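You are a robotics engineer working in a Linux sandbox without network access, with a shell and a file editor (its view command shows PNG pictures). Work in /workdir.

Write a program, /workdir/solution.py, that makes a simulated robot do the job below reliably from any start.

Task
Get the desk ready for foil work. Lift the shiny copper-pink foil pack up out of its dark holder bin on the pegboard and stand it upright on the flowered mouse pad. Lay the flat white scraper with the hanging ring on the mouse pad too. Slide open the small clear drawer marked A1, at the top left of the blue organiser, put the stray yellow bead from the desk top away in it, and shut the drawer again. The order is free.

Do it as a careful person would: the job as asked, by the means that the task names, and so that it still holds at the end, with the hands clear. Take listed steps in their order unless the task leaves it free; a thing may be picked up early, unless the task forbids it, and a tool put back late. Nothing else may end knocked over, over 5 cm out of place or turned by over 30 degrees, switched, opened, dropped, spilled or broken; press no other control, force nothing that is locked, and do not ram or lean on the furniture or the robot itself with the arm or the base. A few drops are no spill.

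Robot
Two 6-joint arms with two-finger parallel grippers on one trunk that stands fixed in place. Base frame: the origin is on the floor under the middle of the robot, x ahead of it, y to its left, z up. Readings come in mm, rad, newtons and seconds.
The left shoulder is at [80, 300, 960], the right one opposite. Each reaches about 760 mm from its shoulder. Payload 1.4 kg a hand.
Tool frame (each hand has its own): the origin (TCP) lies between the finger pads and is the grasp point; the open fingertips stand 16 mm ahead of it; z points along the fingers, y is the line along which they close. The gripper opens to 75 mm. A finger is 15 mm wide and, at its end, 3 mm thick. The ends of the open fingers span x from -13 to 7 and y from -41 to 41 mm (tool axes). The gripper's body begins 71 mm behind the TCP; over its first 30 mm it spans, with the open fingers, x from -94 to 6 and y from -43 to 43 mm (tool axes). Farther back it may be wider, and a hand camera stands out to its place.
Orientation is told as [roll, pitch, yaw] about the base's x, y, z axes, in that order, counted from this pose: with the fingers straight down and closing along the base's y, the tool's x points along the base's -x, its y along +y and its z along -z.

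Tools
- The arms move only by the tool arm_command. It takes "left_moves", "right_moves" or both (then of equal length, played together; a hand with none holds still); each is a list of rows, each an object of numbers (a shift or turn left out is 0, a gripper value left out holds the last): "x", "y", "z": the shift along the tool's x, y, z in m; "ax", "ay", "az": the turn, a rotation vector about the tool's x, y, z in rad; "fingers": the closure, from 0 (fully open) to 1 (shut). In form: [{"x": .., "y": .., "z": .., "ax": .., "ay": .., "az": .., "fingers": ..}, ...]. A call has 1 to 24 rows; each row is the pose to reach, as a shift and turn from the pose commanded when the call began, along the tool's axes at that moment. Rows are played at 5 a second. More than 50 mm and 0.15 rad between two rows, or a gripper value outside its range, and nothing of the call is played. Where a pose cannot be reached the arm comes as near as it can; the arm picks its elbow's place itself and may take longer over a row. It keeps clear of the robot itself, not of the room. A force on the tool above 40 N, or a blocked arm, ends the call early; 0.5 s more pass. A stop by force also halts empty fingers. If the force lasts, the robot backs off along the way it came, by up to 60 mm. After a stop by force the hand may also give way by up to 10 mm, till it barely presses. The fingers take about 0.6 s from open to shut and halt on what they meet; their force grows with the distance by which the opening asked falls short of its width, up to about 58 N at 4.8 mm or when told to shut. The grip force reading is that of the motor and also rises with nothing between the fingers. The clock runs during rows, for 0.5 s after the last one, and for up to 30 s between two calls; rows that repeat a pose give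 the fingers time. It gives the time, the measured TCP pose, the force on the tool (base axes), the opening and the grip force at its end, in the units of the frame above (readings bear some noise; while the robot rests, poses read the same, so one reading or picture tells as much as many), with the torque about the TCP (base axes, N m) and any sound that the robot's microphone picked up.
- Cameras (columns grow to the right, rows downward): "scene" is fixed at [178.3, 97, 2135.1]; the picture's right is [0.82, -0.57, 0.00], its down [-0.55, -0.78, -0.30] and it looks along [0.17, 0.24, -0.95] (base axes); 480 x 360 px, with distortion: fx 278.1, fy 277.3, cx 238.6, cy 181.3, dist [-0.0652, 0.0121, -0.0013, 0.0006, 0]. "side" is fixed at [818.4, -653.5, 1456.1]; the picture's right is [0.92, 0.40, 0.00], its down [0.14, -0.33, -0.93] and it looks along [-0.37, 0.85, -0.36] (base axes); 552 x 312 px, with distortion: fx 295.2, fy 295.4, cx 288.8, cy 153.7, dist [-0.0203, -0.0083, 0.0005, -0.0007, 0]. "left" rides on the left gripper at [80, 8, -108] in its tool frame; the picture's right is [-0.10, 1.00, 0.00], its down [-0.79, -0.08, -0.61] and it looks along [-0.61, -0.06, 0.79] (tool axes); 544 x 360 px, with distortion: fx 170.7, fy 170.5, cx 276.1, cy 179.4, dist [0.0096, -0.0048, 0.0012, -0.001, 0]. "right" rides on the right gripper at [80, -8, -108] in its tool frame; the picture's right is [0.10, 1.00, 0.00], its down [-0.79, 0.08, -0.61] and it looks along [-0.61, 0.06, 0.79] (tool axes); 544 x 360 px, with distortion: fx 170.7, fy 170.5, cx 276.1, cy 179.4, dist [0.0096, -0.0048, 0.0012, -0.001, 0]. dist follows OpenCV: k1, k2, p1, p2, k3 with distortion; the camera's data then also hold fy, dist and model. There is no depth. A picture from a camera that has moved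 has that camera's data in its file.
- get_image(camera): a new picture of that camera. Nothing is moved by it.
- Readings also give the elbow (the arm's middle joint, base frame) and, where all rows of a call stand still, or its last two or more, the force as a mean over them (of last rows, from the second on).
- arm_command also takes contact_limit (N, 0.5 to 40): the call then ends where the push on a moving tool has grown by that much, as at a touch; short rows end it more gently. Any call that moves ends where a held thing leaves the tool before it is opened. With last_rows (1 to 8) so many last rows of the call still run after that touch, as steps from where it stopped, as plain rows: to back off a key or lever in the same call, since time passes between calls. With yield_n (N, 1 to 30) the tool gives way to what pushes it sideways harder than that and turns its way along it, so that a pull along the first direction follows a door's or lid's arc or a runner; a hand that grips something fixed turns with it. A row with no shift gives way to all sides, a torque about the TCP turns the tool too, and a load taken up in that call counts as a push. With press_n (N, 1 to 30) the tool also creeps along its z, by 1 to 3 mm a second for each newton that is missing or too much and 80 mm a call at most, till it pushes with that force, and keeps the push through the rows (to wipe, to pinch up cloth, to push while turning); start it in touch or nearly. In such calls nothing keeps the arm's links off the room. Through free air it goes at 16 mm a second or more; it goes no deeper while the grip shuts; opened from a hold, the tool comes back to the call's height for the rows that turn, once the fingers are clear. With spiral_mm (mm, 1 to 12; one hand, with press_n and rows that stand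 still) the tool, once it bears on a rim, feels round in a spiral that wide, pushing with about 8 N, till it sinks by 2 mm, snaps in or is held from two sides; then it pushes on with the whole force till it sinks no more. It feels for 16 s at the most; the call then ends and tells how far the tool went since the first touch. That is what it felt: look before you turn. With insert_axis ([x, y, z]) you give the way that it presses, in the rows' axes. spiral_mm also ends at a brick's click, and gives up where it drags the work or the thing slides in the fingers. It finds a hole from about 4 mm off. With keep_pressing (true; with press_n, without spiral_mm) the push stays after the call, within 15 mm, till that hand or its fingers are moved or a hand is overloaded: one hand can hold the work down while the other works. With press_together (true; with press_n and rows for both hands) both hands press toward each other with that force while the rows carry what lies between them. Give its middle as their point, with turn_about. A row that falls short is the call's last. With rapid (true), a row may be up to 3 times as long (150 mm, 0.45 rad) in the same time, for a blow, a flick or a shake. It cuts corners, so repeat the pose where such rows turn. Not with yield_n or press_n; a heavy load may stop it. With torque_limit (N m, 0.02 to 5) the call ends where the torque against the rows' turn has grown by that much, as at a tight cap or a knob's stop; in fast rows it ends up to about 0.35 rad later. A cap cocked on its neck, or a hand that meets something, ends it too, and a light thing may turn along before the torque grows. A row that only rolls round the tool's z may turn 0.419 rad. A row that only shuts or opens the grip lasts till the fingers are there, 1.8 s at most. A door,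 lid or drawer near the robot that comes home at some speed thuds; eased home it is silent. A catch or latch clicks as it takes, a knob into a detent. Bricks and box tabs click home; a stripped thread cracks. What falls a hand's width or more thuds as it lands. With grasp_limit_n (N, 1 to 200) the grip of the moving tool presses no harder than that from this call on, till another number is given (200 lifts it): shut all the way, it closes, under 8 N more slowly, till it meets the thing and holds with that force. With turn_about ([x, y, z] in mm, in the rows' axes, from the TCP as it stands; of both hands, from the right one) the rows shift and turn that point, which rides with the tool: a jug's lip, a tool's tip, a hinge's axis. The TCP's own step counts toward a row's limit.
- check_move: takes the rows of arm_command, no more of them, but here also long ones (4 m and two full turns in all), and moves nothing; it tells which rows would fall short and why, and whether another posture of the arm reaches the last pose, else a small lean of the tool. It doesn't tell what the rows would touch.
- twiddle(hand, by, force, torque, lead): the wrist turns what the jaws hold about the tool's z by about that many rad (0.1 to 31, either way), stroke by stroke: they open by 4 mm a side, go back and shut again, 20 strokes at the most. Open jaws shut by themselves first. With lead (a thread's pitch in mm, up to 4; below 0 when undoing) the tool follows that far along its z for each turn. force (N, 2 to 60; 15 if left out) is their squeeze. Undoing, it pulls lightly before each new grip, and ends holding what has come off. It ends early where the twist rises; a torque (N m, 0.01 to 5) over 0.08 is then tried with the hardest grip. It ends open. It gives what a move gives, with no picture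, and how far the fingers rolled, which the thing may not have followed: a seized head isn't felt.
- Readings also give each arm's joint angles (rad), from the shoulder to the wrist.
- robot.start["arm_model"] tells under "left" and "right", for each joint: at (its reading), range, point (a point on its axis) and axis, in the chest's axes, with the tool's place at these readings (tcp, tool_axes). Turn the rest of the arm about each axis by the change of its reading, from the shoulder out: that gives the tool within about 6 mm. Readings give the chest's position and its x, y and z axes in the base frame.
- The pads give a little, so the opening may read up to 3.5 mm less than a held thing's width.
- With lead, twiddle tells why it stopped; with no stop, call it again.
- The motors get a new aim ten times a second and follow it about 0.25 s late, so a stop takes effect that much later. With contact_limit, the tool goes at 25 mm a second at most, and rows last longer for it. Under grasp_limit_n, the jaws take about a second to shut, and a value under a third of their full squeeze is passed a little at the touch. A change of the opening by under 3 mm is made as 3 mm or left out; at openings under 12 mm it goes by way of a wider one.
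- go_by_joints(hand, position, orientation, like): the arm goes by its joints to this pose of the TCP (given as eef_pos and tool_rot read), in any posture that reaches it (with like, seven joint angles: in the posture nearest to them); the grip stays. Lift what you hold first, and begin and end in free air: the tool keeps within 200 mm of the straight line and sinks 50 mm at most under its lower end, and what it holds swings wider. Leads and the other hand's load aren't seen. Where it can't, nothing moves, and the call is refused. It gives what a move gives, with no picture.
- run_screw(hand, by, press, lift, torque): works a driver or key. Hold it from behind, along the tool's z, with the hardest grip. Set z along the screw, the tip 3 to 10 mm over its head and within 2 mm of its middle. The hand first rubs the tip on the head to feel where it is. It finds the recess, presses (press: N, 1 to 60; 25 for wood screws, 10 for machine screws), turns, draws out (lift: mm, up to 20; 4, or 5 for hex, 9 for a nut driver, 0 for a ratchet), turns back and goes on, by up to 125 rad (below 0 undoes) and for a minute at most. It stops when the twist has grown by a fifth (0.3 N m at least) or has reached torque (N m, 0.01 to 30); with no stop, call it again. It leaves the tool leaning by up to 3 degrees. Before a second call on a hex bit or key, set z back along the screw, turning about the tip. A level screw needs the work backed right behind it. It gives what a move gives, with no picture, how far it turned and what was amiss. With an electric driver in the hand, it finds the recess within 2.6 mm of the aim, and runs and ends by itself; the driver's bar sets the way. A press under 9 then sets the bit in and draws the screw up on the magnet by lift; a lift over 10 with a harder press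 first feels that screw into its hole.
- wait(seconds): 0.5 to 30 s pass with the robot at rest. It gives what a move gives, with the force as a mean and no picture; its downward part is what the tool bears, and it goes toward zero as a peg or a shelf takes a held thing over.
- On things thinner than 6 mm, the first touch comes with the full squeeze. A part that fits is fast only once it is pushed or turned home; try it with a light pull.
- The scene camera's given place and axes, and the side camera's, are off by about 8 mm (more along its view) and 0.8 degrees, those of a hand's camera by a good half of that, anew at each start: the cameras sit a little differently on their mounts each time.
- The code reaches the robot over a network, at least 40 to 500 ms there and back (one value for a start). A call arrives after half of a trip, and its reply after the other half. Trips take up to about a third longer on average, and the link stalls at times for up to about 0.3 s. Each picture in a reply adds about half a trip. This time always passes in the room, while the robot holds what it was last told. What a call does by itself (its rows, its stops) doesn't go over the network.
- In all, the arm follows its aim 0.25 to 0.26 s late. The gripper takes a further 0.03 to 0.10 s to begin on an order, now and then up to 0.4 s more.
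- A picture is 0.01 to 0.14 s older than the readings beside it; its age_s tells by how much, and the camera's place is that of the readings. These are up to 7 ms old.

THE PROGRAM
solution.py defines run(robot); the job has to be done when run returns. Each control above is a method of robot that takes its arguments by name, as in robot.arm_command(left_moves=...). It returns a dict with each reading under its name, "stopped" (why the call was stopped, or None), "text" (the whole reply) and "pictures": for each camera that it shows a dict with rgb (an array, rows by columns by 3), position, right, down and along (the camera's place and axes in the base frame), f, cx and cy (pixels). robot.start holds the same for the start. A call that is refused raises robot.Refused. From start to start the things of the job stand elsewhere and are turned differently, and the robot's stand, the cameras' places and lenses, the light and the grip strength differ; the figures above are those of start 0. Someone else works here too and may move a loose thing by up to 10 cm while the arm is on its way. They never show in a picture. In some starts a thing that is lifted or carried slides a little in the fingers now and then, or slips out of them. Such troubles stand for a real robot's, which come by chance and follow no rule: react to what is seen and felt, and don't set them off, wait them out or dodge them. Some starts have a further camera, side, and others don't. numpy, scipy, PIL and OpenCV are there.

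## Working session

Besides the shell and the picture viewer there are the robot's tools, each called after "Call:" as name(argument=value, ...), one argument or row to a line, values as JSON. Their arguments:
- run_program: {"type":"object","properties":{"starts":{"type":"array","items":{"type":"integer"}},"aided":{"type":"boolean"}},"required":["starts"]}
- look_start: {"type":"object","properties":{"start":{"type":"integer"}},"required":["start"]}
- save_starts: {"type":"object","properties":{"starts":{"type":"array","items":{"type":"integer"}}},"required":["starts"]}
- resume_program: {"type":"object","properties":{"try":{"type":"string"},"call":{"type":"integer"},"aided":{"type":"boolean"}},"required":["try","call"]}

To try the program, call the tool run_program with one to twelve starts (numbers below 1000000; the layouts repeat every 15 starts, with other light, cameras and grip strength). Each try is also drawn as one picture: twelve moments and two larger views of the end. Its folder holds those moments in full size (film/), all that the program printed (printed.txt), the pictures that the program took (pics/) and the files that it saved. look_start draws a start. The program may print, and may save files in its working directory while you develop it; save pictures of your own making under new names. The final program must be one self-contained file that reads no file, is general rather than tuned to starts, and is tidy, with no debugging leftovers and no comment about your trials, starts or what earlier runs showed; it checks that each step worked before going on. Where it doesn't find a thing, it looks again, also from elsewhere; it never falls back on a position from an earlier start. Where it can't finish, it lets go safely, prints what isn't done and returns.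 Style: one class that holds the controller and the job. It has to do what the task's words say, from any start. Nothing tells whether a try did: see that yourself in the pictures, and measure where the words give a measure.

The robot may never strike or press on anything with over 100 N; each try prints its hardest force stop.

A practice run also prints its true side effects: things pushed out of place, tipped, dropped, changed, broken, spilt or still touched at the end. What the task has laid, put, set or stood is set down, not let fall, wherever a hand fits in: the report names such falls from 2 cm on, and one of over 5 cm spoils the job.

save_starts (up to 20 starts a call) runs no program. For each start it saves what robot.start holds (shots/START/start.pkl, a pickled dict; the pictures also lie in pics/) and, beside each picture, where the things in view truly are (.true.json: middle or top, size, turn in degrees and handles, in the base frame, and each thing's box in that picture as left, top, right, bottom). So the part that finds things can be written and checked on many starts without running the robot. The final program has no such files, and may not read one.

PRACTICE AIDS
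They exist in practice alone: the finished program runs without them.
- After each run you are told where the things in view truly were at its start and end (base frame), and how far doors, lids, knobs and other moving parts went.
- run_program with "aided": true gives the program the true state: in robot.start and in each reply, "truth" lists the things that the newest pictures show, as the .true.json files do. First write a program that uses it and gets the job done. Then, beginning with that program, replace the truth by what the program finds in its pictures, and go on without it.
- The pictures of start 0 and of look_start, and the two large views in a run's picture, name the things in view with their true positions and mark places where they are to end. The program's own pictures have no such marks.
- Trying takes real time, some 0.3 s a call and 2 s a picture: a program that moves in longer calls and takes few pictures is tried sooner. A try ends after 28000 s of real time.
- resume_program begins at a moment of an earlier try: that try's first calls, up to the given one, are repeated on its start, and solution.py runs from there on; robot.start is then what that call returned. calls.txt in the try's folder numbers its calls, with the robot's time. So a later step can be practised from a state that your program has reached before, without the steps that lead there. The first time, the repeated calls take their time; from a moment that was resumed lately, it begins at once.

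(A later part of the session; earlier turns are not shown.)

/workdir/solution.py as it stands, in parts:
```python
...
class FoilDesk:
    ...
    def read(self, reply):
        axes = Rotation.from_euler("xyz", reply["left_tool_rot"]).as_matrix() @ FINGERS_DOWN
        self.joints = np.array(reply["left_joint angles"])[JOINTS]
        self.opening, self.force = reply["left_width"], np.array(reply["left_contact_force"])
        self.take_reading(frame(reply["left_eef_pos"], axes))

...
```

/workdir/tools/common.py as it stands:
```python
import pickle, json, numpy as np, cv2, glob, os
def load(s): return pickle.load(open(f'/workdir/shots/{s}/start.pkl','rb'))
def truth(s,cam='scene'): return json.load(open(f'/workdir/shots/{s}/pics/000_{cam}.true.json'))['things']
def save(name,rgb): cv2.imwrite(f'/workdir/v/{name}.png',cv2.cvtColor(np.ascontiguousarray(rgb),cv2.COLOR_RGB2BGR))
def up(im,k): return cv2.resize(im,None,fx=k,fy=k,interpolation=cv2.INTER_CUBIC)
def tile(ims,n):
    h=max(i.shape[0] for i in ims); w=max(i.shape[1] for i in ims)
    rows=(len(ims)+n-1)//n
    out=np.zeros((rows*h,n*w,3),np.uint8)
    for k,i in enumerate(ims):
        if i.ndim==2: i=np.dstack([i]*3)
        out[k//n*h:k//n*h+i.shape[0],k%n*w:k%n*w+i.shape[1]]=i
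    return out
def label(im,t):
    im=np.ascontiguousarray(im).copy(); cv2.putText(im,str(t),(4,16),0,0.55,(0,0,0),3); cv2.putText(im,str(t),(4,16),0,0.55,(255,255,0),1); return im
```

```bash
cd /workdir && python3 - <<'E'
import glob,json,numpy as np
for s in (324,330):
    run=glob.glob(f'runs/03[34]_start{s}')[0]
    print(s, run)
    for f in sorted(glob.glob(run+'/pics/*_left.json')):
        j=json.load(open(f)); print(f[-13:-10], np.round(j['position']), np.round(j['along'],2))
E
```

```text
324 runs/033_start324
000 [317. 307. 993.] [ 0.61 -0.07 -0.79]
004 [ 189.  215. 1020.] [ 0.98  0.11 -0.14]
005 [ 189.  215. 1020.] [ 0.98  0.11 -0.14]
009 [145. 179. 980.] [ 1.   -0.06  0.04]
010 [145. 179. 980.] [ 1.   -0.06  0.04]
013 [316.  61. 979.] [ 0.95  0.02 -0.3 ]
014 [316.  61. 979.] [ 0.95  0.02 -0.3 ]
018 [369.  77. 905.] [ 0.97 -0.22 -0.03]
019 [369.  77. 905.] [ 0.97 -0.22 -0.03]
022 [353. 108. 846.] [0.87 0.18 0.46]
023 [353. 108. 846.] [0.87 0.18 0.46]
027 [376.  34. 914.] [ 0.66  0.75 -0.04]
028 [376.  34. 914.] [ 0.66  0.75 -0.04]
032 [286. 138. 917.] [0.99 0.13 0.02]
033 [286. 138. 917.] [0.99 0.13 0.02]
036 [319.  83. 950.] [ 0.88  0.45 -0.15]
037 [319.  83. 950.] [ 0.88  0.45 -0.15]
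041 [ 193.  264. 1048.] [ 0.8  -0.24 -0.54]
042 [ 193.  264. 1048.] [ 0.8  -0.24 -0.54]
046 [ 394.  130. 1020.] [ 0.87  0.44 -0.22]
047 [ 394.  130. 1020.] [ 0.87  0.44 -0.22]
050 [388. 117. 892.] [0.87 0.45 0.21]
051 [388. 117. 891.] [0.87 0.45 0.21]
055 [415. 134. 886.] [0.87 0.45 0.21]
056 [415. 134. 886.] [0.87 0.45 0.21]
071 [ 395.  127. 1018.] [ 0.87  0.45 -0.21]
072 [ 395.  127. 1018.] [ 0.87  0.45 -0.21]
075 [159. 180. 969.] [ 0.54 -0.7  -0.46]
076 [159. 180. 969.] [ 0.54 -0.7  -0.46]
082 [229.  92. 888.] [ 0.48 -0.64 -0.6 ]
083 [229.  92. 888.] [ 0.48 -0.64 -0.6 ]
102 [229.  92. 838.] [ 0.47 -0.64 -0.6 ]
103 [229.  92. 838.] [ 0.47 -0.64 -0.6 ]
117 [ 396.  126. 1021.] [ 0.87  0.44 -0.23]
118 [ 396.  126. 1021.] [ 0.87  0.44 -0.23]
130 [ 398.  130. 1015.] [ 0.87  0.44 -0.24]
131 [ 398.  130. 1015.] [ 0.87  0.44 -0.24]
135 [ 398.  128. 1015.] [ 0.87  0.44 -0.24]
136 [ 398.  128. 1015.] [ 0.87  0.44 -0.24]
139 [311.  79. 889.] [0.87 0.45 0.21]
140 [311.  79. 889.] [0.87 0.45 0.21]
144 [340.  93. 884.] [0.87 0.45 0.21]
145 [340.  93. 884.] [0.87 0.45 0.21]
177 [ 395.  130. 1019.] [ 0.87  0.44 -0.22]
178 [ 395.  130. 1019.] [ 0.87  0.44 -0.22]
181 [303.  30. 972.] [ 0.58 -0.68 -0.45]
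182 [303.  30. 972.] [ 0.58 -0.68 -0.45]
186 [202. 253. 969.] [ 0.84 -0.31 -0.46]
187 [202. 253. 969.] [ 0.84 -0.31 -0.46]
192 [299.  96. 854.] [ 0.69  0.64 -0.35]
193 [299.  96. 854.] [ 0.69  0.64 -0.35]
211 [300.  88. 798.] [ 0.69  0.64 -0.34]
212 [300.  88. 798.] [ 0.69  0.64 -0.34]
222 [311.  25. 971.] [ 0.58 -0.68 -0.45]
223 [311.  25. 971.] [ 0.58 -0.68 -0.45]
249 [312.  23. 965.] [ 0.56 -0.68 -0.46]
250 [312.  23. 965.] [ 0.56 -0.68 -0.46]
253 [352.  47. 970.] [ 0.65 -0.61 -0.45]
254 [352.  47. 970.] [ 0.65 -0.61 -0.45]
258 [314.  23. 963.] [ 0.57 -0.67 -0.48]
259 [314.  23. 963.] [ 0.57 -0.67 -0.48]
264 [ 136.  344. 1139.] [0.67 0.52 0.53]
265 [ 136.  344. 1139.] [0.67 0.52 0.53]
267 [ 166.  436. 1223.] [0.61 0.58 0.54]
268 [ 166.  436. 1223.] [0.61 0.58 0.54]
270 [ 214.  481. 1218.] [0.62 0.58 0.52]
271 [ 214.  481. 1218.] [0.62 0.58 0.52]
273 [ 236.  500. 1219.] [0.62 0.58 0.52]
274 [ 236.  500. 1219.] [0.62 0.58 0.52]
286 [ 221.  344. 1162.] [0.94 0.22 0.28]
287 [ 221.  344. 1162.] [0.94 0.22 0.28]
308 [307.   8. 861.] [ 0.59 -0.75  0.3 ]
309 [307.   8. 861.] [ 0.59 -0.75  0.3 ]
313 [ 313.   23. 1020.] [ 0.57 -0.69 -0.45]
314 [ 313.   23. 1020.] [ 0.57 -0.69 -0.45]
317 [ 313.   25. 1020.] [ 0.57 -0.68 -0.46]
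318 [ 313.   25. 1020.] [ 0.57 -0.68 -0.46]
321 [ 349.   53. 1021.] [ 0.65 -0.61 -0.45]
322 [ 349.   53. 1021.] [ 0.65 -0.61 -0.45]
330 runs/033_start330
000 [319. 307. 992.] [ 0.61 -0.07 -0.79]
004 [ 189.  216. 1020.] [ 0.98  0.11 -0.14]
005 [ 189.  216. 1019.] [ 0.98  0.11 -0.14]
009 [147. 177. 977.] [ 1.   -0.06  0.04]
010 [147. 177. 977.] [ 1.   -0.06  0.04]
013 [336.  86. 975.] [ 0.97 -0.03 -0.24]
014 [336.  86. 975.] [ 0.97 -0.03 -0.24]
018 [389. 102. 908.] [ 0.96 -0.27  0.02]
019 [389. 102. 908.] [ 0.96 -0.27  0.02]
023 [365. 135. 853.] [0.86 0.15 0.5 ]
024 [365. 135. 853.] [0.86 0.15 0.5 ]
027 [389.  54. 911.] [0.67 0.75 0.04]
028 [389.  54. 911.] [0.67 0.75 0.04]
032 [303. 162. 924.] [1.   0.07 0.05]
034 [303. 162. 924.] [1.   0.07 0.05]
037 [333. 108. 947.] [ 0.92  0.39 -0.09]
038 [333. 108. 947.] [ 0.92  0.39 -0.09]
042 [ 205.  274. 1044.] [ 0.81 -0.3  -0.5 ]
043 [ 205.  274. 1044.] [ 0.81 -0.3  -0.5 ]
047 [ 424.  166. 1021.] [ 0.9   0.39 -0.18]
048 [ 424.  166. 1021.] [ 0.9   0.39 -0.18]
051 [416. 156. 891.] [0.88 0.4  0.24]
052 [416. 156. 891.] [0.88 0.4  0.24]
056 [443. 172. 890.] [0.88 0.4  0.25]
057 [443. 172. 890.] [0.88 0.4  0.25]
070 [ 425.  166. 1020.] [ 0.9   0.4  -0.16]
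071 [ 425.  166. 1020.] [ 0.9   0.4  -0.16]
075 [256. 175. 993.] [ 0.58 -0.51 -0.64]
076 [256. 175. 993.] [ 0.58 -0.51 -0.64]
082 [272. 162. 885.] [ 0.62 -0.55 -0.56]
083 [272. 162. 884.] [ 0.62 -0.55 -0.56]
084 [272. 162. 884.] [ 0.62 -0.55 -0.56]
102 [270. 162. 833.] [ 0.61 -0.55 -0.57]
103 [270. 162. 833.] [ 0.61 -0.55 -0.57]
117 [ 425.  164. 1014.] [ 0.9   0.38 -0.2 ]
118 [ 425.  164. 1014.] [ 0.9   0.38 -0.2 ]
129 [ 427.  168. 1016.] [ 0.9   0.39 -0.19]
130 [ 427.  168. 1016.] [ 0.9   0.39 -0.19]
133 [ 426.  164. 1016.] [ 0.9   0.39 -0.19]
134 [ 426.  164. 1016.] [ 0.9   0.39 -0.19]
138 [340. 111. 892.] [0.88 0.4  0.24]
139 [340. 111. 892.] [0.88 0.4  0.24]
142 [368. 127. 889.] [0.88 0.4  0.25]
143 [368. 127. 889.] [0.88 0.4  0.25]
175 [ 424.  165. 1017.] [ 0.9   0.39 -0.17]
176 [ 424.  165. 1017.] [ 0.9   0.39 -0.17]
180 [322. 113. 971.] [ 0.67 -0.62 -0.41]
181 [322. 113. 971.] [ 0.67 -0.62 -0.41]
184 [235. 272. 969.] [ 0.86 -0.28 -0.42]
185 [235. 272. 969.] [ 0.86 -0.28 -0.42]
191 [336. 137. 867.] [ 0.71  0.55 -0.44]
192 [336. 137. 867.] [ 0.71  0.55 -0.44]
210 [333. 135. 815.] [ 0.71  0.55 -0.43]
211 [333. 135. 815.] [ 0.71  0.55 -0.43]
219 [322. 111. 967.] [ 0.67 -0.62 -0.42]
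220 [322. 111. 967.] [ 0.67 -0.62 -0.42]
223 [232. 274. 965.] [ 0.86 -0.28 -0.42]
224 [232. 274. 965.] [ 0.86 -0.28 -0.42]
230 [321. 204. 865.] [ 0.73  0.53 -0.43]
231 [321. 204. 865.] [ 0.73  0.53 -0.43]
247 [319. 206. 815.] [ 0.72  0.54 -0.43]
248 [319. 206. 815.] [ 0.72  0.54 -0.43]
255 [319. 111. 966.] [ 0.66 -0.62 -0.41]
256 [319. 110. 966.] [ 0.66 -0.62 -0.41]
282 [324. 106. 966.] [ 0.65 -0.64 -0.42]
283 [324. 106. 966.] [ 0.65 -0.64 -0.42]
286 [280.  94. 967.] [ 0.56 -0.7  -0.43]
287 [280.  94. 967.] [ 0.56 -0.7  -0.43]
292 [322. 111. 967.] [ 0.66 -0.63 -0.41]
293 [322. 111. 967.] [ 0.66 -0.63 -0.41]
296 [ 139.  359. 1145.] [0.68 0.47 0.57]
297 [ 139.  359. 1145.] [0.68 0.47 0.57]
299 [ 174.  461. 1229.] [0.64 0.51 0.57]
300 [ 174.  461. 1229.] [0.64 0.51 0.57]
302 [ 227.  518. 1230.] [0.65 0.52 0.56]
304 [ 227.  518. 1230.] [0.65 0.52 0.56]
306 [ 261.  548. 1230.] [0.65 0.52 0.56]
307 [ 261.  548. 1230.] [0.65 0.52 0.56]
321 [ 228.  359. 1160.] [0.92 0.16 0.36]
322 [ 228.  359. 1160.] [0.92 0.16 0.36]
345 [351.  97. 855.] [ 0.69 -0.61  0.39]
346 [351.  97. 855.] [ 0.69 -0.61  0.39]
349 [ 321.  110. 1019.] [ 0.66 -0.62 -0.41]
350 [ 321.  110. 1019.] [ 0.66 -0.62 -0.41]
353 [ 321.  110. 1019.] [ 0.66 -0.63 -0.41]
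354 [ 321.  110. 1019.] [ 0.66 -0.63 -0.41]
357 [ 280.   88. 1016.] [ 0.56 -0.71 -0.43]
358 [ 280.   88. 1016.] [ 0.56 -0.71 -0.43]
```

```bash
cd /workdir/tools && cat > k13.py <<'E'
from lib import *
import json
ims=[]
for s in (324,326,329,332,336,337):
    run=glob.glob(f'/workdir/runs/03[34]_start{s}')[0]; fs=sorted(glob.glob(run+'/pics/*_left.png'))[1:]
    J=[json.load(open(f[:-4]+'.json')) for f in fs]
    first=[k for k,j in enumerate(J) if k>17 and 995<j['position'][2]<1060 and -0.36<j['along'][2]<-0.02 and j['along'][0]>0.6][0]
    ref=np.array(J[first]['position'])
    ks=[k for k,j in enumerate(J) if np.linalg.norm(np.array(j['position'])-ref)<22]
    print(s,[fs[k][-12:-9] for k in ks])
    for k in (ks[-3],ks[-1]):
        ims.append(label(up(cv2.imread(fs[k])[60:240,170:370,::-1],1.5)[::-1,::-1].copy(),f'{s} call {fs[k][-12:-9]}'))
save('drawer_check',tile(ims,4))
run='/workdir/runs/033_start330/pics/'
save('miss330',tile([label(up(cv2.imread(run+f'{n}_left.png')[20:240,130:420,::-1],1.4)[::-1,::-1].copy(),str(n)) for n in (185,192,211,224,231,248)],3))
E
python3 k13.py; ls -la /workdir/v/drawer_check.png /workdir/v/miss330.png
```

```text
324 ['046', '047', '071', '072', '117', '118', '130', '131', '135', '136', '177', '178']
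326 ['045', '046', '069', '070', '115', '116', '128', '129', '132', '133', '174', '175']
329 ['047', '048', '072', '073', '122', '123', '135', '136', '140', '141', '183', '184']
332 ['045', '046', '069', '070', '113', '114', '125', '126', '129', '130', '171', '172']
336 ['047', '048', '070', '071', '117', '118', '129', '130', '133', '134', '173', '174']
337 ['055', '056', '078', '079', '125', '126', '138', '139', '142', '143', '184', '185']
-rw-r--r-- 1 agent agent 1410111 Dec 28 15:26 /workdir/v/drawer_check.png
-rw-r--r-- 1 agent agent  866938 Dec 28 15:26 /workdir/v/miss330.png
```

View /workdir/v/drawer_check.png

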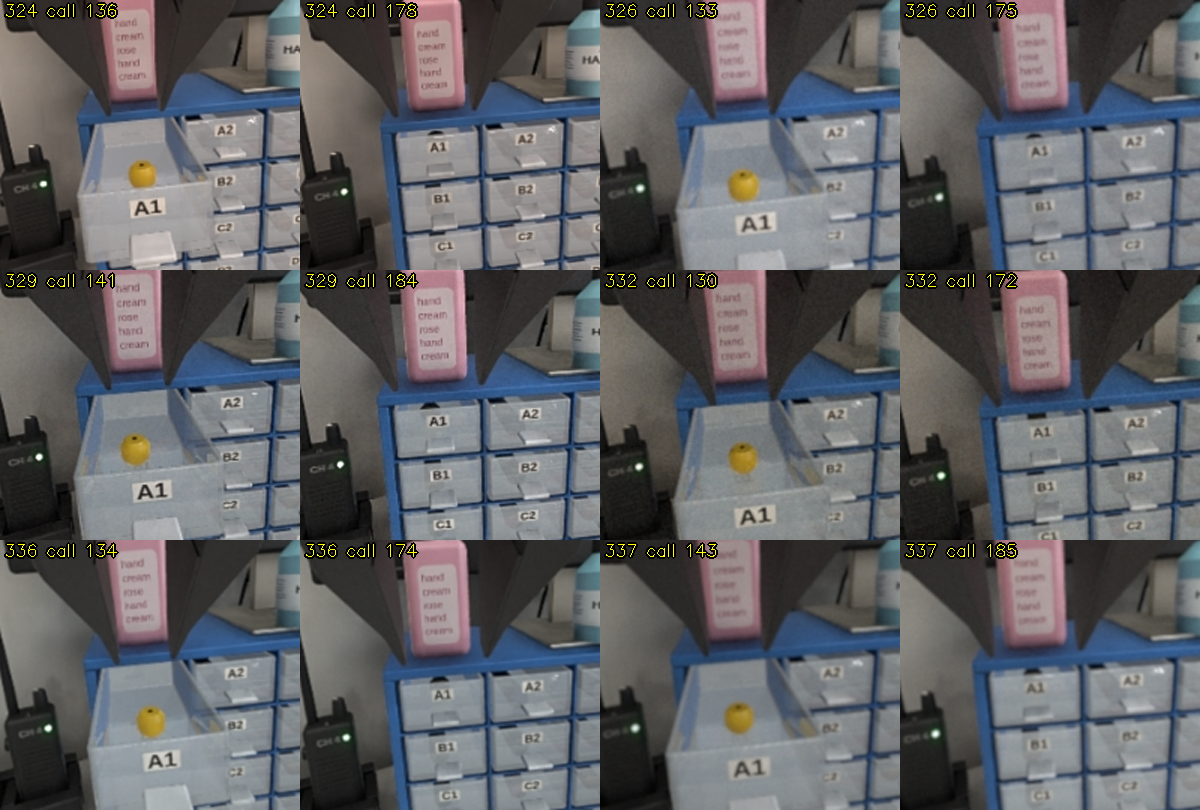

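View /workdir/v/miss330.png

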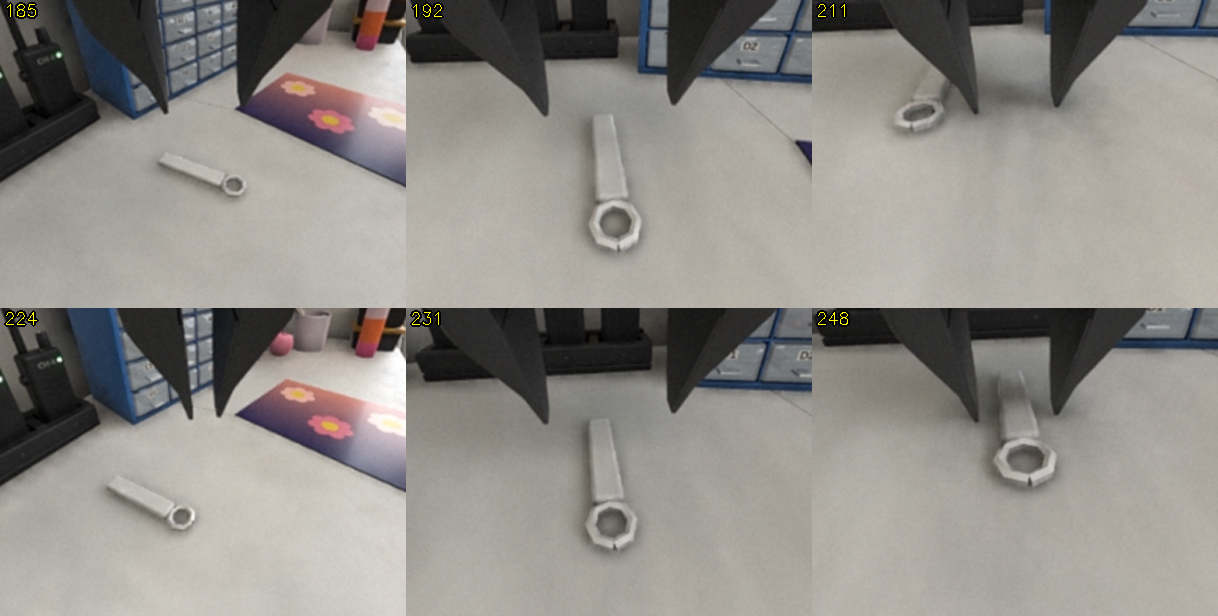

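```bash
cd /workdir && sed -n 1,16p solution.py && sed -n 1185,1568p solution.py && python3 -c "import ast;ast.parse(open('solution.py').read());print('ok')" && grep -nE "open\(|pickle|truth|imwrite|imread" solution.py; for d in runs/03[34]_*; do echo "$d: $(tr '\n' '|' < $d/printed.txt)"; done
```

```text
"""Gets the desk ready for foil work, with the left arm and its hand camera.

The bead goes into drawer A1, which is shut again; the scraper is laid and the foil pack stood on the mouse pad.
Poses are 4 x 4 matrices in the base frame, in millimetres.
"""
import itertools
from types import SimpleNamespace

import cv2
import numpy as np
from scipy.ndimage import map_coordinates
from scipy.optimize import least_squares, minimize
from scipy.spatial.transform import Rotation

UP = np.array([0.0, 0.0, 1.0])

        for grasp in grasps:
            above, points = shifted(grasp, 50 * UP), carry(grasp, hand_points(opening))
            if (min(self.clearance(pose, opening) for pose in (grasp, above)) > 14
                    and all(gap_to_box(points, pose, -half, half) > 6 for pose, half in others if pose is not None)
                    and self.route(above, shifted(grasp, -15 * UP)) is not None):
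                return grasp
        raise RuntimeError("there is no room to grasp")

    def hover(self, name, thing, finder, choose, opening):
        """Goes above a thing until it is seen there as it was last; gives its pose."""
        self.fingers(FULL_OPENING)
        for _ in range(5):
            self.travel(shifted(choose(thing, opening), 50 * UP))
            last, thing = thing, finder(self.look())
            if thing is None:
                thing = self.locate(name, finder, last)
            elif np.linalg.norm(thing[:3, 3] - last[:3, 3]) < 12:
                return thing
        raise RuntimeError(f"the {name} isn't where it was seen")

    def pick(self, name, thing, finder, choose, width, half, rise):
        """Grasps a low thing with the fingertips that high over the desk, and lifts it."""
        opening = width + 26
        thing = self.hover(name, thing, finder, choose, opening)
        grasp = choose(thing, opening)
        self.travel(shifted(grasp, 26 * UP), opening=opening)
        self.settle(shifted(grasp, 26 * UP), 3)
        require(self.feel(grasp, -UP, 10) < 10, f"the fingers didn't reach the desk beside the {name}")
        self.desk += self.tool[2, 3] - grasp[2, 3]
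        seen = finder(self.look())
        thing = thing if seen is None else seen
        grasp = self.at_desk(thing[:3, 3], *angles_of(grasp))
        require(np.linalg.norm(difference(grasp, self.tool)[:3]) < 14, f"the {name} isn't between the fingers")
        self.ease_off(rise)
        self.settle(shifted(grasp, rise * UP), 4, 9)
        self.grip(name, thing, half, width, FIRM_GRIP)
        self.go(shifted(self.tool, 50 * UP), step=12.0)

    def grip(self, name, thing, half, width, force):
        held = inverse(self.tool) @ thing
        held[1, 3] = 0
        self.fingers(0, force)
        require(self.holds(width), f"the fingers missed the {name}")
        corners = (2 * np.array(list(np.ndindex(2, 2, 2))) - 1) * half
        self.load = SimpleNamespace(name=name, width=width, pose=held, corners=corners, taken=self.tool)

    def set_down(self, place):
        """Lowers the load until it bears, wherever it has slid to in the fingers, and lets go; gives its pose."""
        self.travel(shifted(place, 55 * UP))
        self.settle(shifted(place, 50 * UP), 6)
        gap = self.feel(place, -UP, 12, firm=13.0)
        require(gap < 42, f"the {self.load.name} didn't come to rest")
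        self.ease_off(0)
        self.release(26)
        return shifted(self.last_held, -gap * UP)

    def back_away(self):
        """Takes the open fingers away from what they have set down."""
        tool = self.tool
        away = unit(0.5 * UP - tool[:3, 2])
        self.go(shifted(tool, 40 * away), shifted(tool, 105 * away), step=8.0)

    def set_aside(self, swings=(0, 30, -30)):
        """Rests the load, the way up that it was found, on a bare spot of the desk close to the robot."""
        point = np.r_[carry(self.organiser, SPARE_SPOT)[:2], self.desk]
        for swing in swings:
            pose = hand(np.zeros(3), self.radial(point) + swing, angles_of(self.load.taken)[1])
            corners = carry(pose @ self.load.pose, self.load.corners)
            place = shifted(pose, point - np.r_[corners.mean(0)[:2], corners[:, 2].min()])
            if self.route(shifted(place, 55 * UP), place) is not None:
                thing = self.set_down(place)
                self.back_away()
                return thing
        raise RuntimeError(f"there is no room to put the {self.load.name} down")

    # The drawer and the bead

    def at_tab(self, depth):
        """The pose with the fingertips that far from the drawer's front, on both sides of its tab."""
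        pose = hand(np.zeros(3), 90, 65)
        tips = TAB + [0, -self.drawer_out - depth, -2]
        return self.organiser @ shifted(pose, tips - carry(pose, (0, 0, 16)))

    def inspect_drawer(self):
        """Looks down on the drawer and measures by its marking how far it stands out; gives the view."""
        for place, pitch in (((38, -58, 45), 40), ((38, -75, 35), 45), ((60, -70, 60), 35)):
            self.travel(self.organiser @ hand(place, 90, pitch))
            view = self.look()
            camera = self.sight_organiser(view)
            mark = None if camera is None else drawer_travel(view, camera)
            if mark is not None:
                if self.shut_mark is None:
                    self.shut_mark = np.clip(mark, -1, 1)
                self.drawer_out = mark - self.shut_mark
                return view
        raise RuntimeError("the marking A1 isn't in sight")

    def take_tab(self):
        self.travel(self.at_tab(55), opening=44)
        self.sight_organiser(self.look())
        self.go(self.at_tab(22), step=12.0)
        self.settle(self.at_tab(22))
        self.sight_organiser(self.look())
        self.go(self.at_tab(7), step=4.0, keep_lead=True)
        self.settle(self.at_tab(4))
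        self.fingers(0)
        require(self.holds(TAB_WIDTH), "the fingers missed the drawer's tab")

    def leave_tab(self):
        self.fingers(44)
        self.go(shifted(self.tool, -45 * self.organiser[:3, 1]), step=10.0)
        self.inspect_drawer()

    def open_drawer(self):
        self.inspect_drawer()
        if self.drawer_out < DRAWER_PULL - 15:
            self.take_tab()
            goal = shifted(self.tool, (self.drawer_out - DRAWER_PULL) * self.organiser[:3, 1])
            self.drawer_out = DRAWER_PULL
            self.go(goal, step=6.0)
            self.settle(goal, 5, 40)
            self.leave_tab()
        require(self.drawer_out >= DRAWER_PULL - 15, "the drawer didn't open far enough")

    def shut_drawer(self):
        self.inspect_drawer()
        if self.drawer_out > 0.8:
            self.take_tab()
            inward = self.organiser[:3, 1]
            self.feel(shifted(self.tool, self.drawer_out * inward), inward, 2.2, pace=1.5, most=45, push=36, steer=0)
            self.leave_tab()
        require(self.drawer_out < 1.3, "the drawer isn't shut")

    def bead_in_drawer(self, view):
        middle = find_bead(view, self.organiser[2, 3] + DRAWER_FLOOR)
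        low, high = (0, -self.drawer_out, -CELL[1]), (CELL[0], 20, 0)
        return middle is not None and gap_to_box([middle], self.organiser, low, high) < 0

    def bead_grasp(self, bead, opening):
        point = bead[:3, 3]
        yaw = self.radial(point)
        grasps = [self.at_desk(point, yaw + swing, pitch)
                  for pitch in (15, 30, 0, -15, 40, -28) for swing in (0, -25, 25, -50, 50, -75, 75, -100, 100)]
        return self.free_grasp(grasps, opening, [(self.scraper, SCRAPER)])

    def over_floor(self, height):
        """The pose that holds the bead so high over the floor of the open drawer."""
        pose = hand(np.zeros(3), 90, 40)
        middle = np.array([TAB[0], -0.38 * self.drawer_out, DRAWER_FLOOR + BEAD_RADIUS + 1 + height])
        return self.organiser @ shifted(pose, middle - carry(pose, self.load.pose[:3, 3]))

    def put_bead_in_drawer(self):
        if self.load is None:
            if self.bead is None and self.bead_in_drawer(self.inspect_drawer()):
                return
            bead, self.bead = self.locate("bead", self.see_bead, self.bead), None
            self.pick("bead", bead, self.see_bead, self.bead_grasp, 2 * BEAD_RADIUS, BEAD, 2.5)
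        self.inspect_drawer()
        require(self.drawer_out > DRAWER_PULL - 20, "the drawer isn't open")
        self.go(self.over_floor(80), self.over_floor(48), step=12.0)
        self.settle(self.over_floor(48))
        self.go(self.over_floor(16), step=5.0, keep_lead=True)
        self.settle(self.over_floor(5))
        miss = np.linalg.norm(difference(self.over_floor(5), self.tool)[:3])
        require(miss < 9, "the bead didn't get into the drawer")
        clear = shifted(self.over_floor(80), -10 * self.organiser[:3, 1])
        self.release(9)
        self.go(clear, step=8.0)
        if not self.bead_in_drawer(self.inspect_drawer()):
            self.bead = self.search_desk(self.see_bead, None)
            require(self.bead is None, "the bead fell beside the drawer")

    # The scraper

    def scraper_places(self, held, margin):
        """Tool poses that lay the scraper on the pad with so much reach to spare, the best first."""
        places = []
        for x, y, angles in ((-72, 0, (90, 270)), (72, 0, (90, 270)), (0, -45, (0, 180)), (0, 45, (0, 180)),
                             (-40, -45, (0, 180)), (40, 45, (0, 180)), (40, -45, (0, 180)), (-40, 45, (0, 180))):
            for angle in angles:
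                for swing in (0, -20, 20):
                    pose = self.pad @ level_frame((x, y, 4), np.radians(angle + swing)) @ inverse(held)
                    askew = abs((angles_of(pose)[0] - self.radial(pose[:3, 3]) + 180) % 360 - 180)
                    places.append((askew + 2 * abs(swing) + 50 * bool(x * y), pose))
        for _, pose in sorted(places, key=lambda place: place[0]):
            farther = shifted(pose, margin * heading(np.radians(self.radial(pose[:3, 3]))) - 15 * UP)
            if self.clearance(pose, 50) > 20 and self.reachable(farther, shifted(pose, 50 * UP)):
                yield pose

    def scraper_grasp(self, scraper, opening):
        """Best is a grasp that reaches the pad as well; any other serves to bring the scraper to a better spot."""
        point, yaw = carry(scraper, (-2, 0, 0)), yaw_of(scraper[:3, 0])
        yaws = sorted((yaw, yaw + 180), key=lambda a: -np.cos(np.radians(a - self.radial(point))))
        grasps = [self.at_desk(point, a, pitch) for a in yaws for pitch in (25, 33, 40, 45, 10, 0, -15)]
        useful = (grasp for margin in (35, 15) for grasp in grasps
                  if next(self.scraper_places(inverse(grasp) @ scraper, margin), None) is not None)
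        return self.free_grasp(itertools.chain(useful, grasps), opening, [(self.bead, BEAD)])

    def scraper_on_pad(self):
        self.locate_pad()
        self.scraper = self.locate("scraper", self.see_scraper, self.scraper)
        return self.room_on_pad(carry(self.scraper, [(-SCRAPER_HALF, 0, 0), (SCRAPER_HALF, 0, 0)])) > 10

    def lay_scraper(self):
        if self.load is None:
            if self.scraper_on_pad():
                return
            self.pick("scraper", self.scraper, self.see_scraper, self.scraper_grasp, SCRAPER_GRIP, SCRAPER, 0)
        self.locate_pad()
        places = self.scraper_places(self.load.pose, 0)
        place = next((p for p in places if self.route(shifted(p, 55 * UP), p) is not None), None)
        if place is None:
            self.scraper = self.set_aside()
            raise RuntimeError("the mouse pad is out of reach with this grasp")
        self.scraper = self.set_down(place)
        self.go(shifted(self.tool, 55 * UP), step=12.0)
        require(self.scraper_on_pad(), "the scraper doesn't lie on the mouse pad")

    # The foil pack

    def pegboard_views(self):
        for yaw, rise in ((35, 290), (60, 290), (10, 290), (45, 200), (45, 370), (85, 290)):
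            yield hand(self.shoulder + 210 * heading(np.radians(yaw)) + rise * UP, yaw + 5, 85)

    @staticmethod
    def at_pack(pack, pitch, back=0.0):
        """The pose that holds the upright pack as low as leaves the camera above its foot, or stands back from it."""
        lowest = carry(hand(np.zeros(3), 0, pitch), hand_points(0))[:, 2].min()
        height = max(PACK[2] - 36, 11 - PACK[2] - lowest)
        return hand(carry(pack, (0, -3 - back, height)), yaw_of(pack[:3, 1]), pitch)

    @staticmethod
    def way_out(pack, grasp):
        """Poses that lean the pack away from the ledge above it, lift it over the bin's rim and bring it forward."""
        poses = []
        for rise, lean, forward_by in ((4, 3, 1), (24, 6, 3), (48, 10, 5), (72, 15, 8), (74, 15, 45), (70, 6, 105)):
            foot = frame((0, -PACK[1] - forward_by, rise - PACK[2]), turn([np.radians(lean), 0, 0]))
            poses.append(pack @ shifted(foot, foot[:3, :3] @ [0, PACK[1], PACK[2]]) @ inverse(pack) @ grasp)
        return poses

    def take_shelved_pack(self, pack):
        for _ in range(8):
            back = max(45, 0.7 * np.linalg.norm(difference(self.at_pack(pack, 85), self.tool)[:3]) - 25)
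            self.go(self.at_pack(pack, 85, back), step=20.0)
            pack = find_shelved_pack(self.look())
            require(pack is not None, "the foil pack was lost from sight")
            if back == 45:
                break
        for pitch in range(70, 90, 2):
            way = self.way_out(pack, self.at_pack(pack, pitch))
            if self.reachable(self.at_pack(pack, pitch, -14), *(shifted(pose, 18 * UP) for pose in way)):
                break
        self.go(self.at_pack(pack, pitch, 40), step=10.0)
        self.settle(self.at_pack(pack, pitch, 40), 2, 22)
        self.go(self.at_pack(pack, pitch, 8), step=5.0, keep_lead=True)
        self.settle(self.at_pack(pack, pitch), 2, 22)
        self.grip("foil pack", pack, PACK, 2 * PACK[0], LIGHT_GRIP)
        self.go(*way[:4], step=5.0, keep_lead=True)
        self.settle(way[3], 3, 26)
        self.go(*way[4:], step=8.0, keep_lead=True)
        self.pack_shelved = False
        self.go(hand(self.shoulder + 300 * heading(np.radians(15)) + 280 * UP, 15, pitch))
        swing = pack_swing(self.look(), self.tool @ self.load.pose, self.tool[:3, 3])
        self.load.pose = pivoted(self.load.pose, np.zeros(3), max(swing - np.clip(swing, -0.05, 0.05), -0.12))

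    def pack_grasp(self, pack):
        """The pack is taken by its top if that is in reach; else, when it lies, by its middle."""
        if pack[2, 2] > 0.7:
            grasps = [hand(carry(pack, (0, 0, PACK[2] - 30)), yaw_of(pack[:3, 0]) + swing, pitch)
                      for pitch in (40, 55, 15) for swing in (0, 180, 90, 270)]
        else:
            rise = (2 * np.abs(pack[2, :3]) @ PACK - 21) * UP
            middles = ((0, 15), (0, 30), (0, 3), (-15, 45), (-40, 30))
            holds = [(1, 36, -15), (1, 38, -10)] + [(sign, *middle) for middle in middles for sign in (1, -1)]
            grasps = [shifted(self.at_desk(carry(pack, (0, 0, sign * end)), yaw_of(sign * pack[:3, 2]), pitch), rise)
                      for sign, end, pitch in holds]
        return self.free_grasp(grasps, FULL_OPENING, [(self.scraper, SCRAPER)])

    def take_loose_pack(self):
        self.fingers(FULL_OPENING)
        pack, self.pack = self.locate("foil pack", self.see_pack, self.pack), None
        self.travel(shifted(self.pack_grasp(pack), 75 * UP))
        seen = fit_pack(self.look(), pack, np.array([8, 8, 2, 0.01, 0.01, 0.08]))
        pack = pack if seen is None else seen
        grasp = self.pack_grasp(pack)
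        yaw, pitch = angles_of(grasp)
        self.travel(shifted(grasp, 55 * UP))
        self.settle(shifted(grasp, 55 * UP))
        self.go(shifted(grasp, 8 * UP), step=5.0, keep_lead=True)
        self.settle(grasp, 3)
        self.grip("foil pack", pack, PACK, 2 * PACK[np.abs(grasp[:3, 1] @ pack[:3, :3]).argmax()], LIGHT_GRIP)
        self.go(shifted(grasp, 30 * UP), hand(grasp[:3, 3] + 150 * UP, yaw, max(pitch, 30)), step=12.0)

    def pack_place(self):
        """The tool pose that stands the pack on the pad with the most room around it."""
        yaw, best = angles_of(inverse(self.load.pose))[0], None
        for x, y, swing in np.ndindex(7, 5, 5):
            point = carry(self.pad, (25.0 * x - 75, 22.0 * y - 44, PACK[2]))
            pack = level_frame(point, np.radians(self.radial(point) - yaw + 20 * (swing - 2)))
            pose, corners = pack @ inverse(self.load.pose), carry(pack, PACK_CORNERS)
            room = min(self.room_on_pad(corners), self.clearance(pose, FULL_OPENING))
            if self.scraper is not None:
                room = min(room, gap_to_box(corners, self.scraper, -SCRAPER, SCRAPER),
                           gap_to_box(carry(pose, hand_points(60)), self.scraper, -SCRAPER, SCRAPER) + 15)
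            score = min(room, 50) - 3 * abs(swing - 2)
            if (room > 5 and (best is None or score > best[0])
                    and self.reachable(shifted(pose, -25 * UP), shifted(pose, 55 * UP))):
                best = score, pose
        require(best is not None, "no free part of the mouse pad is in reach")
        return best[1]

    def held_by_top(self):
        return self.load.pose[0, 2] < 0 and self.load.pose[2, 2] < 0

    def pack_on_pad(self):
        self.locate_pad()
        return self.pack[2, 2] > 0.9 and self.room_on_pad(carry(self.pack, PACK_CORNERS)) > 0

    def stand_pack(self):
        if self.load is None:
            self.fingers(FULL_OPENING)
            self.locate_pad()
            shelved = self.search(find_shelved_pack, self.pegboard_views()) if self.pack_shelved else None
            if shelved is not None:
                self.take_shelved_pack(shelved)
            else:
                self.pack = self.locate("foil pack", self.see_pack, self.pack)
                if self.pack_on_pad():
                    return
                self.take_loose_pack()
        if not self.held_by_top():
            self.pack = self.set_aside((0, 30, -30) if self.load.pose[0, 2] < 0 else (100, -100, 85, -85))
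            self.take_loose_pack()
        require(self.held_by_top(), "the foil pack can't be stood up with this grasp")
        pack = self.set_down(self.pack_place())
        self.back_away()
        self.pack = level_frame(pack[:3, 3], np.arctan2(pack[1, 0], pack[0, 0]))
        require(pack_stands(self.look(), self.pack), "the foil pack isn't seen standing")
        require(self.pack_on_pad(), "the foil pack stands beside the mouse pad")

    # The job

    def tried(self, step):
        try:
            step()
        except (RuntimeError, ValueError, cv2.error, self.robot.Refused) as trouble:
            print(f"{step.__name__}: {trouble}")
            return False
        return True

    def attempt(self, step, tries=5):
        """Does a step, backing out and beginning it anew when it goes wrong; True if it worked."""
        if self.load is not None:
            return False
        for _ in range(tries):
            if self.tried(step):
                return True
            self.tried(self.retreat)
        if self.load is not None:
            self.tried(self.set_aside)
        return False

    def withdraw(self):
        self.travel(next(self.desk_views()))

    def run(self):
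        if not self.attempt(self.calibrate, 3):
            print("Not done: the whole job, as the organiser wasn't found.")
            return
        self.attempt(self.survey)
        bead = self.attempt(self.open_drawer) and self.attempt(self.put_bead_in_drawer)
        drawer = self.attempt(self.shut_drawer)
        self.attempt(self.lay_scraper)
        pack = self.attempt(self.stand_pack)
        scraper = self.attempt(self.lay_scraper, 2)
        self.attempt(self.withdraw, 2)
        parts = {"the bead in drawer A1": bead, "drawer A1 shut": drawer,
                 "the scraper on the mouse pad": scraper, "the foil pack upright on the mouse pad": pack}
        missing = [part for part, done in parts.items() if not done]
        print(f"Not done: {', '.join(missing)}." if missing else "The desk is ready.")


def run(robot):
    FoilDesk(robot).run()
ok
1073:        """Finds the organiser, and learns from several views of its grid how the readings differ from the truth."""
runs/033_start323: The desk is ready.|
runs/033_start324: The desk is ready.|
runs/033_start325: The desk is ready.|
runs/033_start326: The desk is ready.|
runs/033_start327: The desk is ready.|
runs/033_start328: The desk is ready.|
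runs/033_start329: The desk is ready.|
runs/033_start330: lay_scraper: the fingers missed the scraper|The desk is ready.|
runs/034_start331: The desk is ready.|
runs/034_start332: The desk is ready.|
runs/034_start333: The desk is ready.|
runs/034_start334: The desk is ready.|
runs/034_start335: The desk is ready.|
runs/034_start336: The desk is ready.|
runs/034_start337: The desk is ready.|
```

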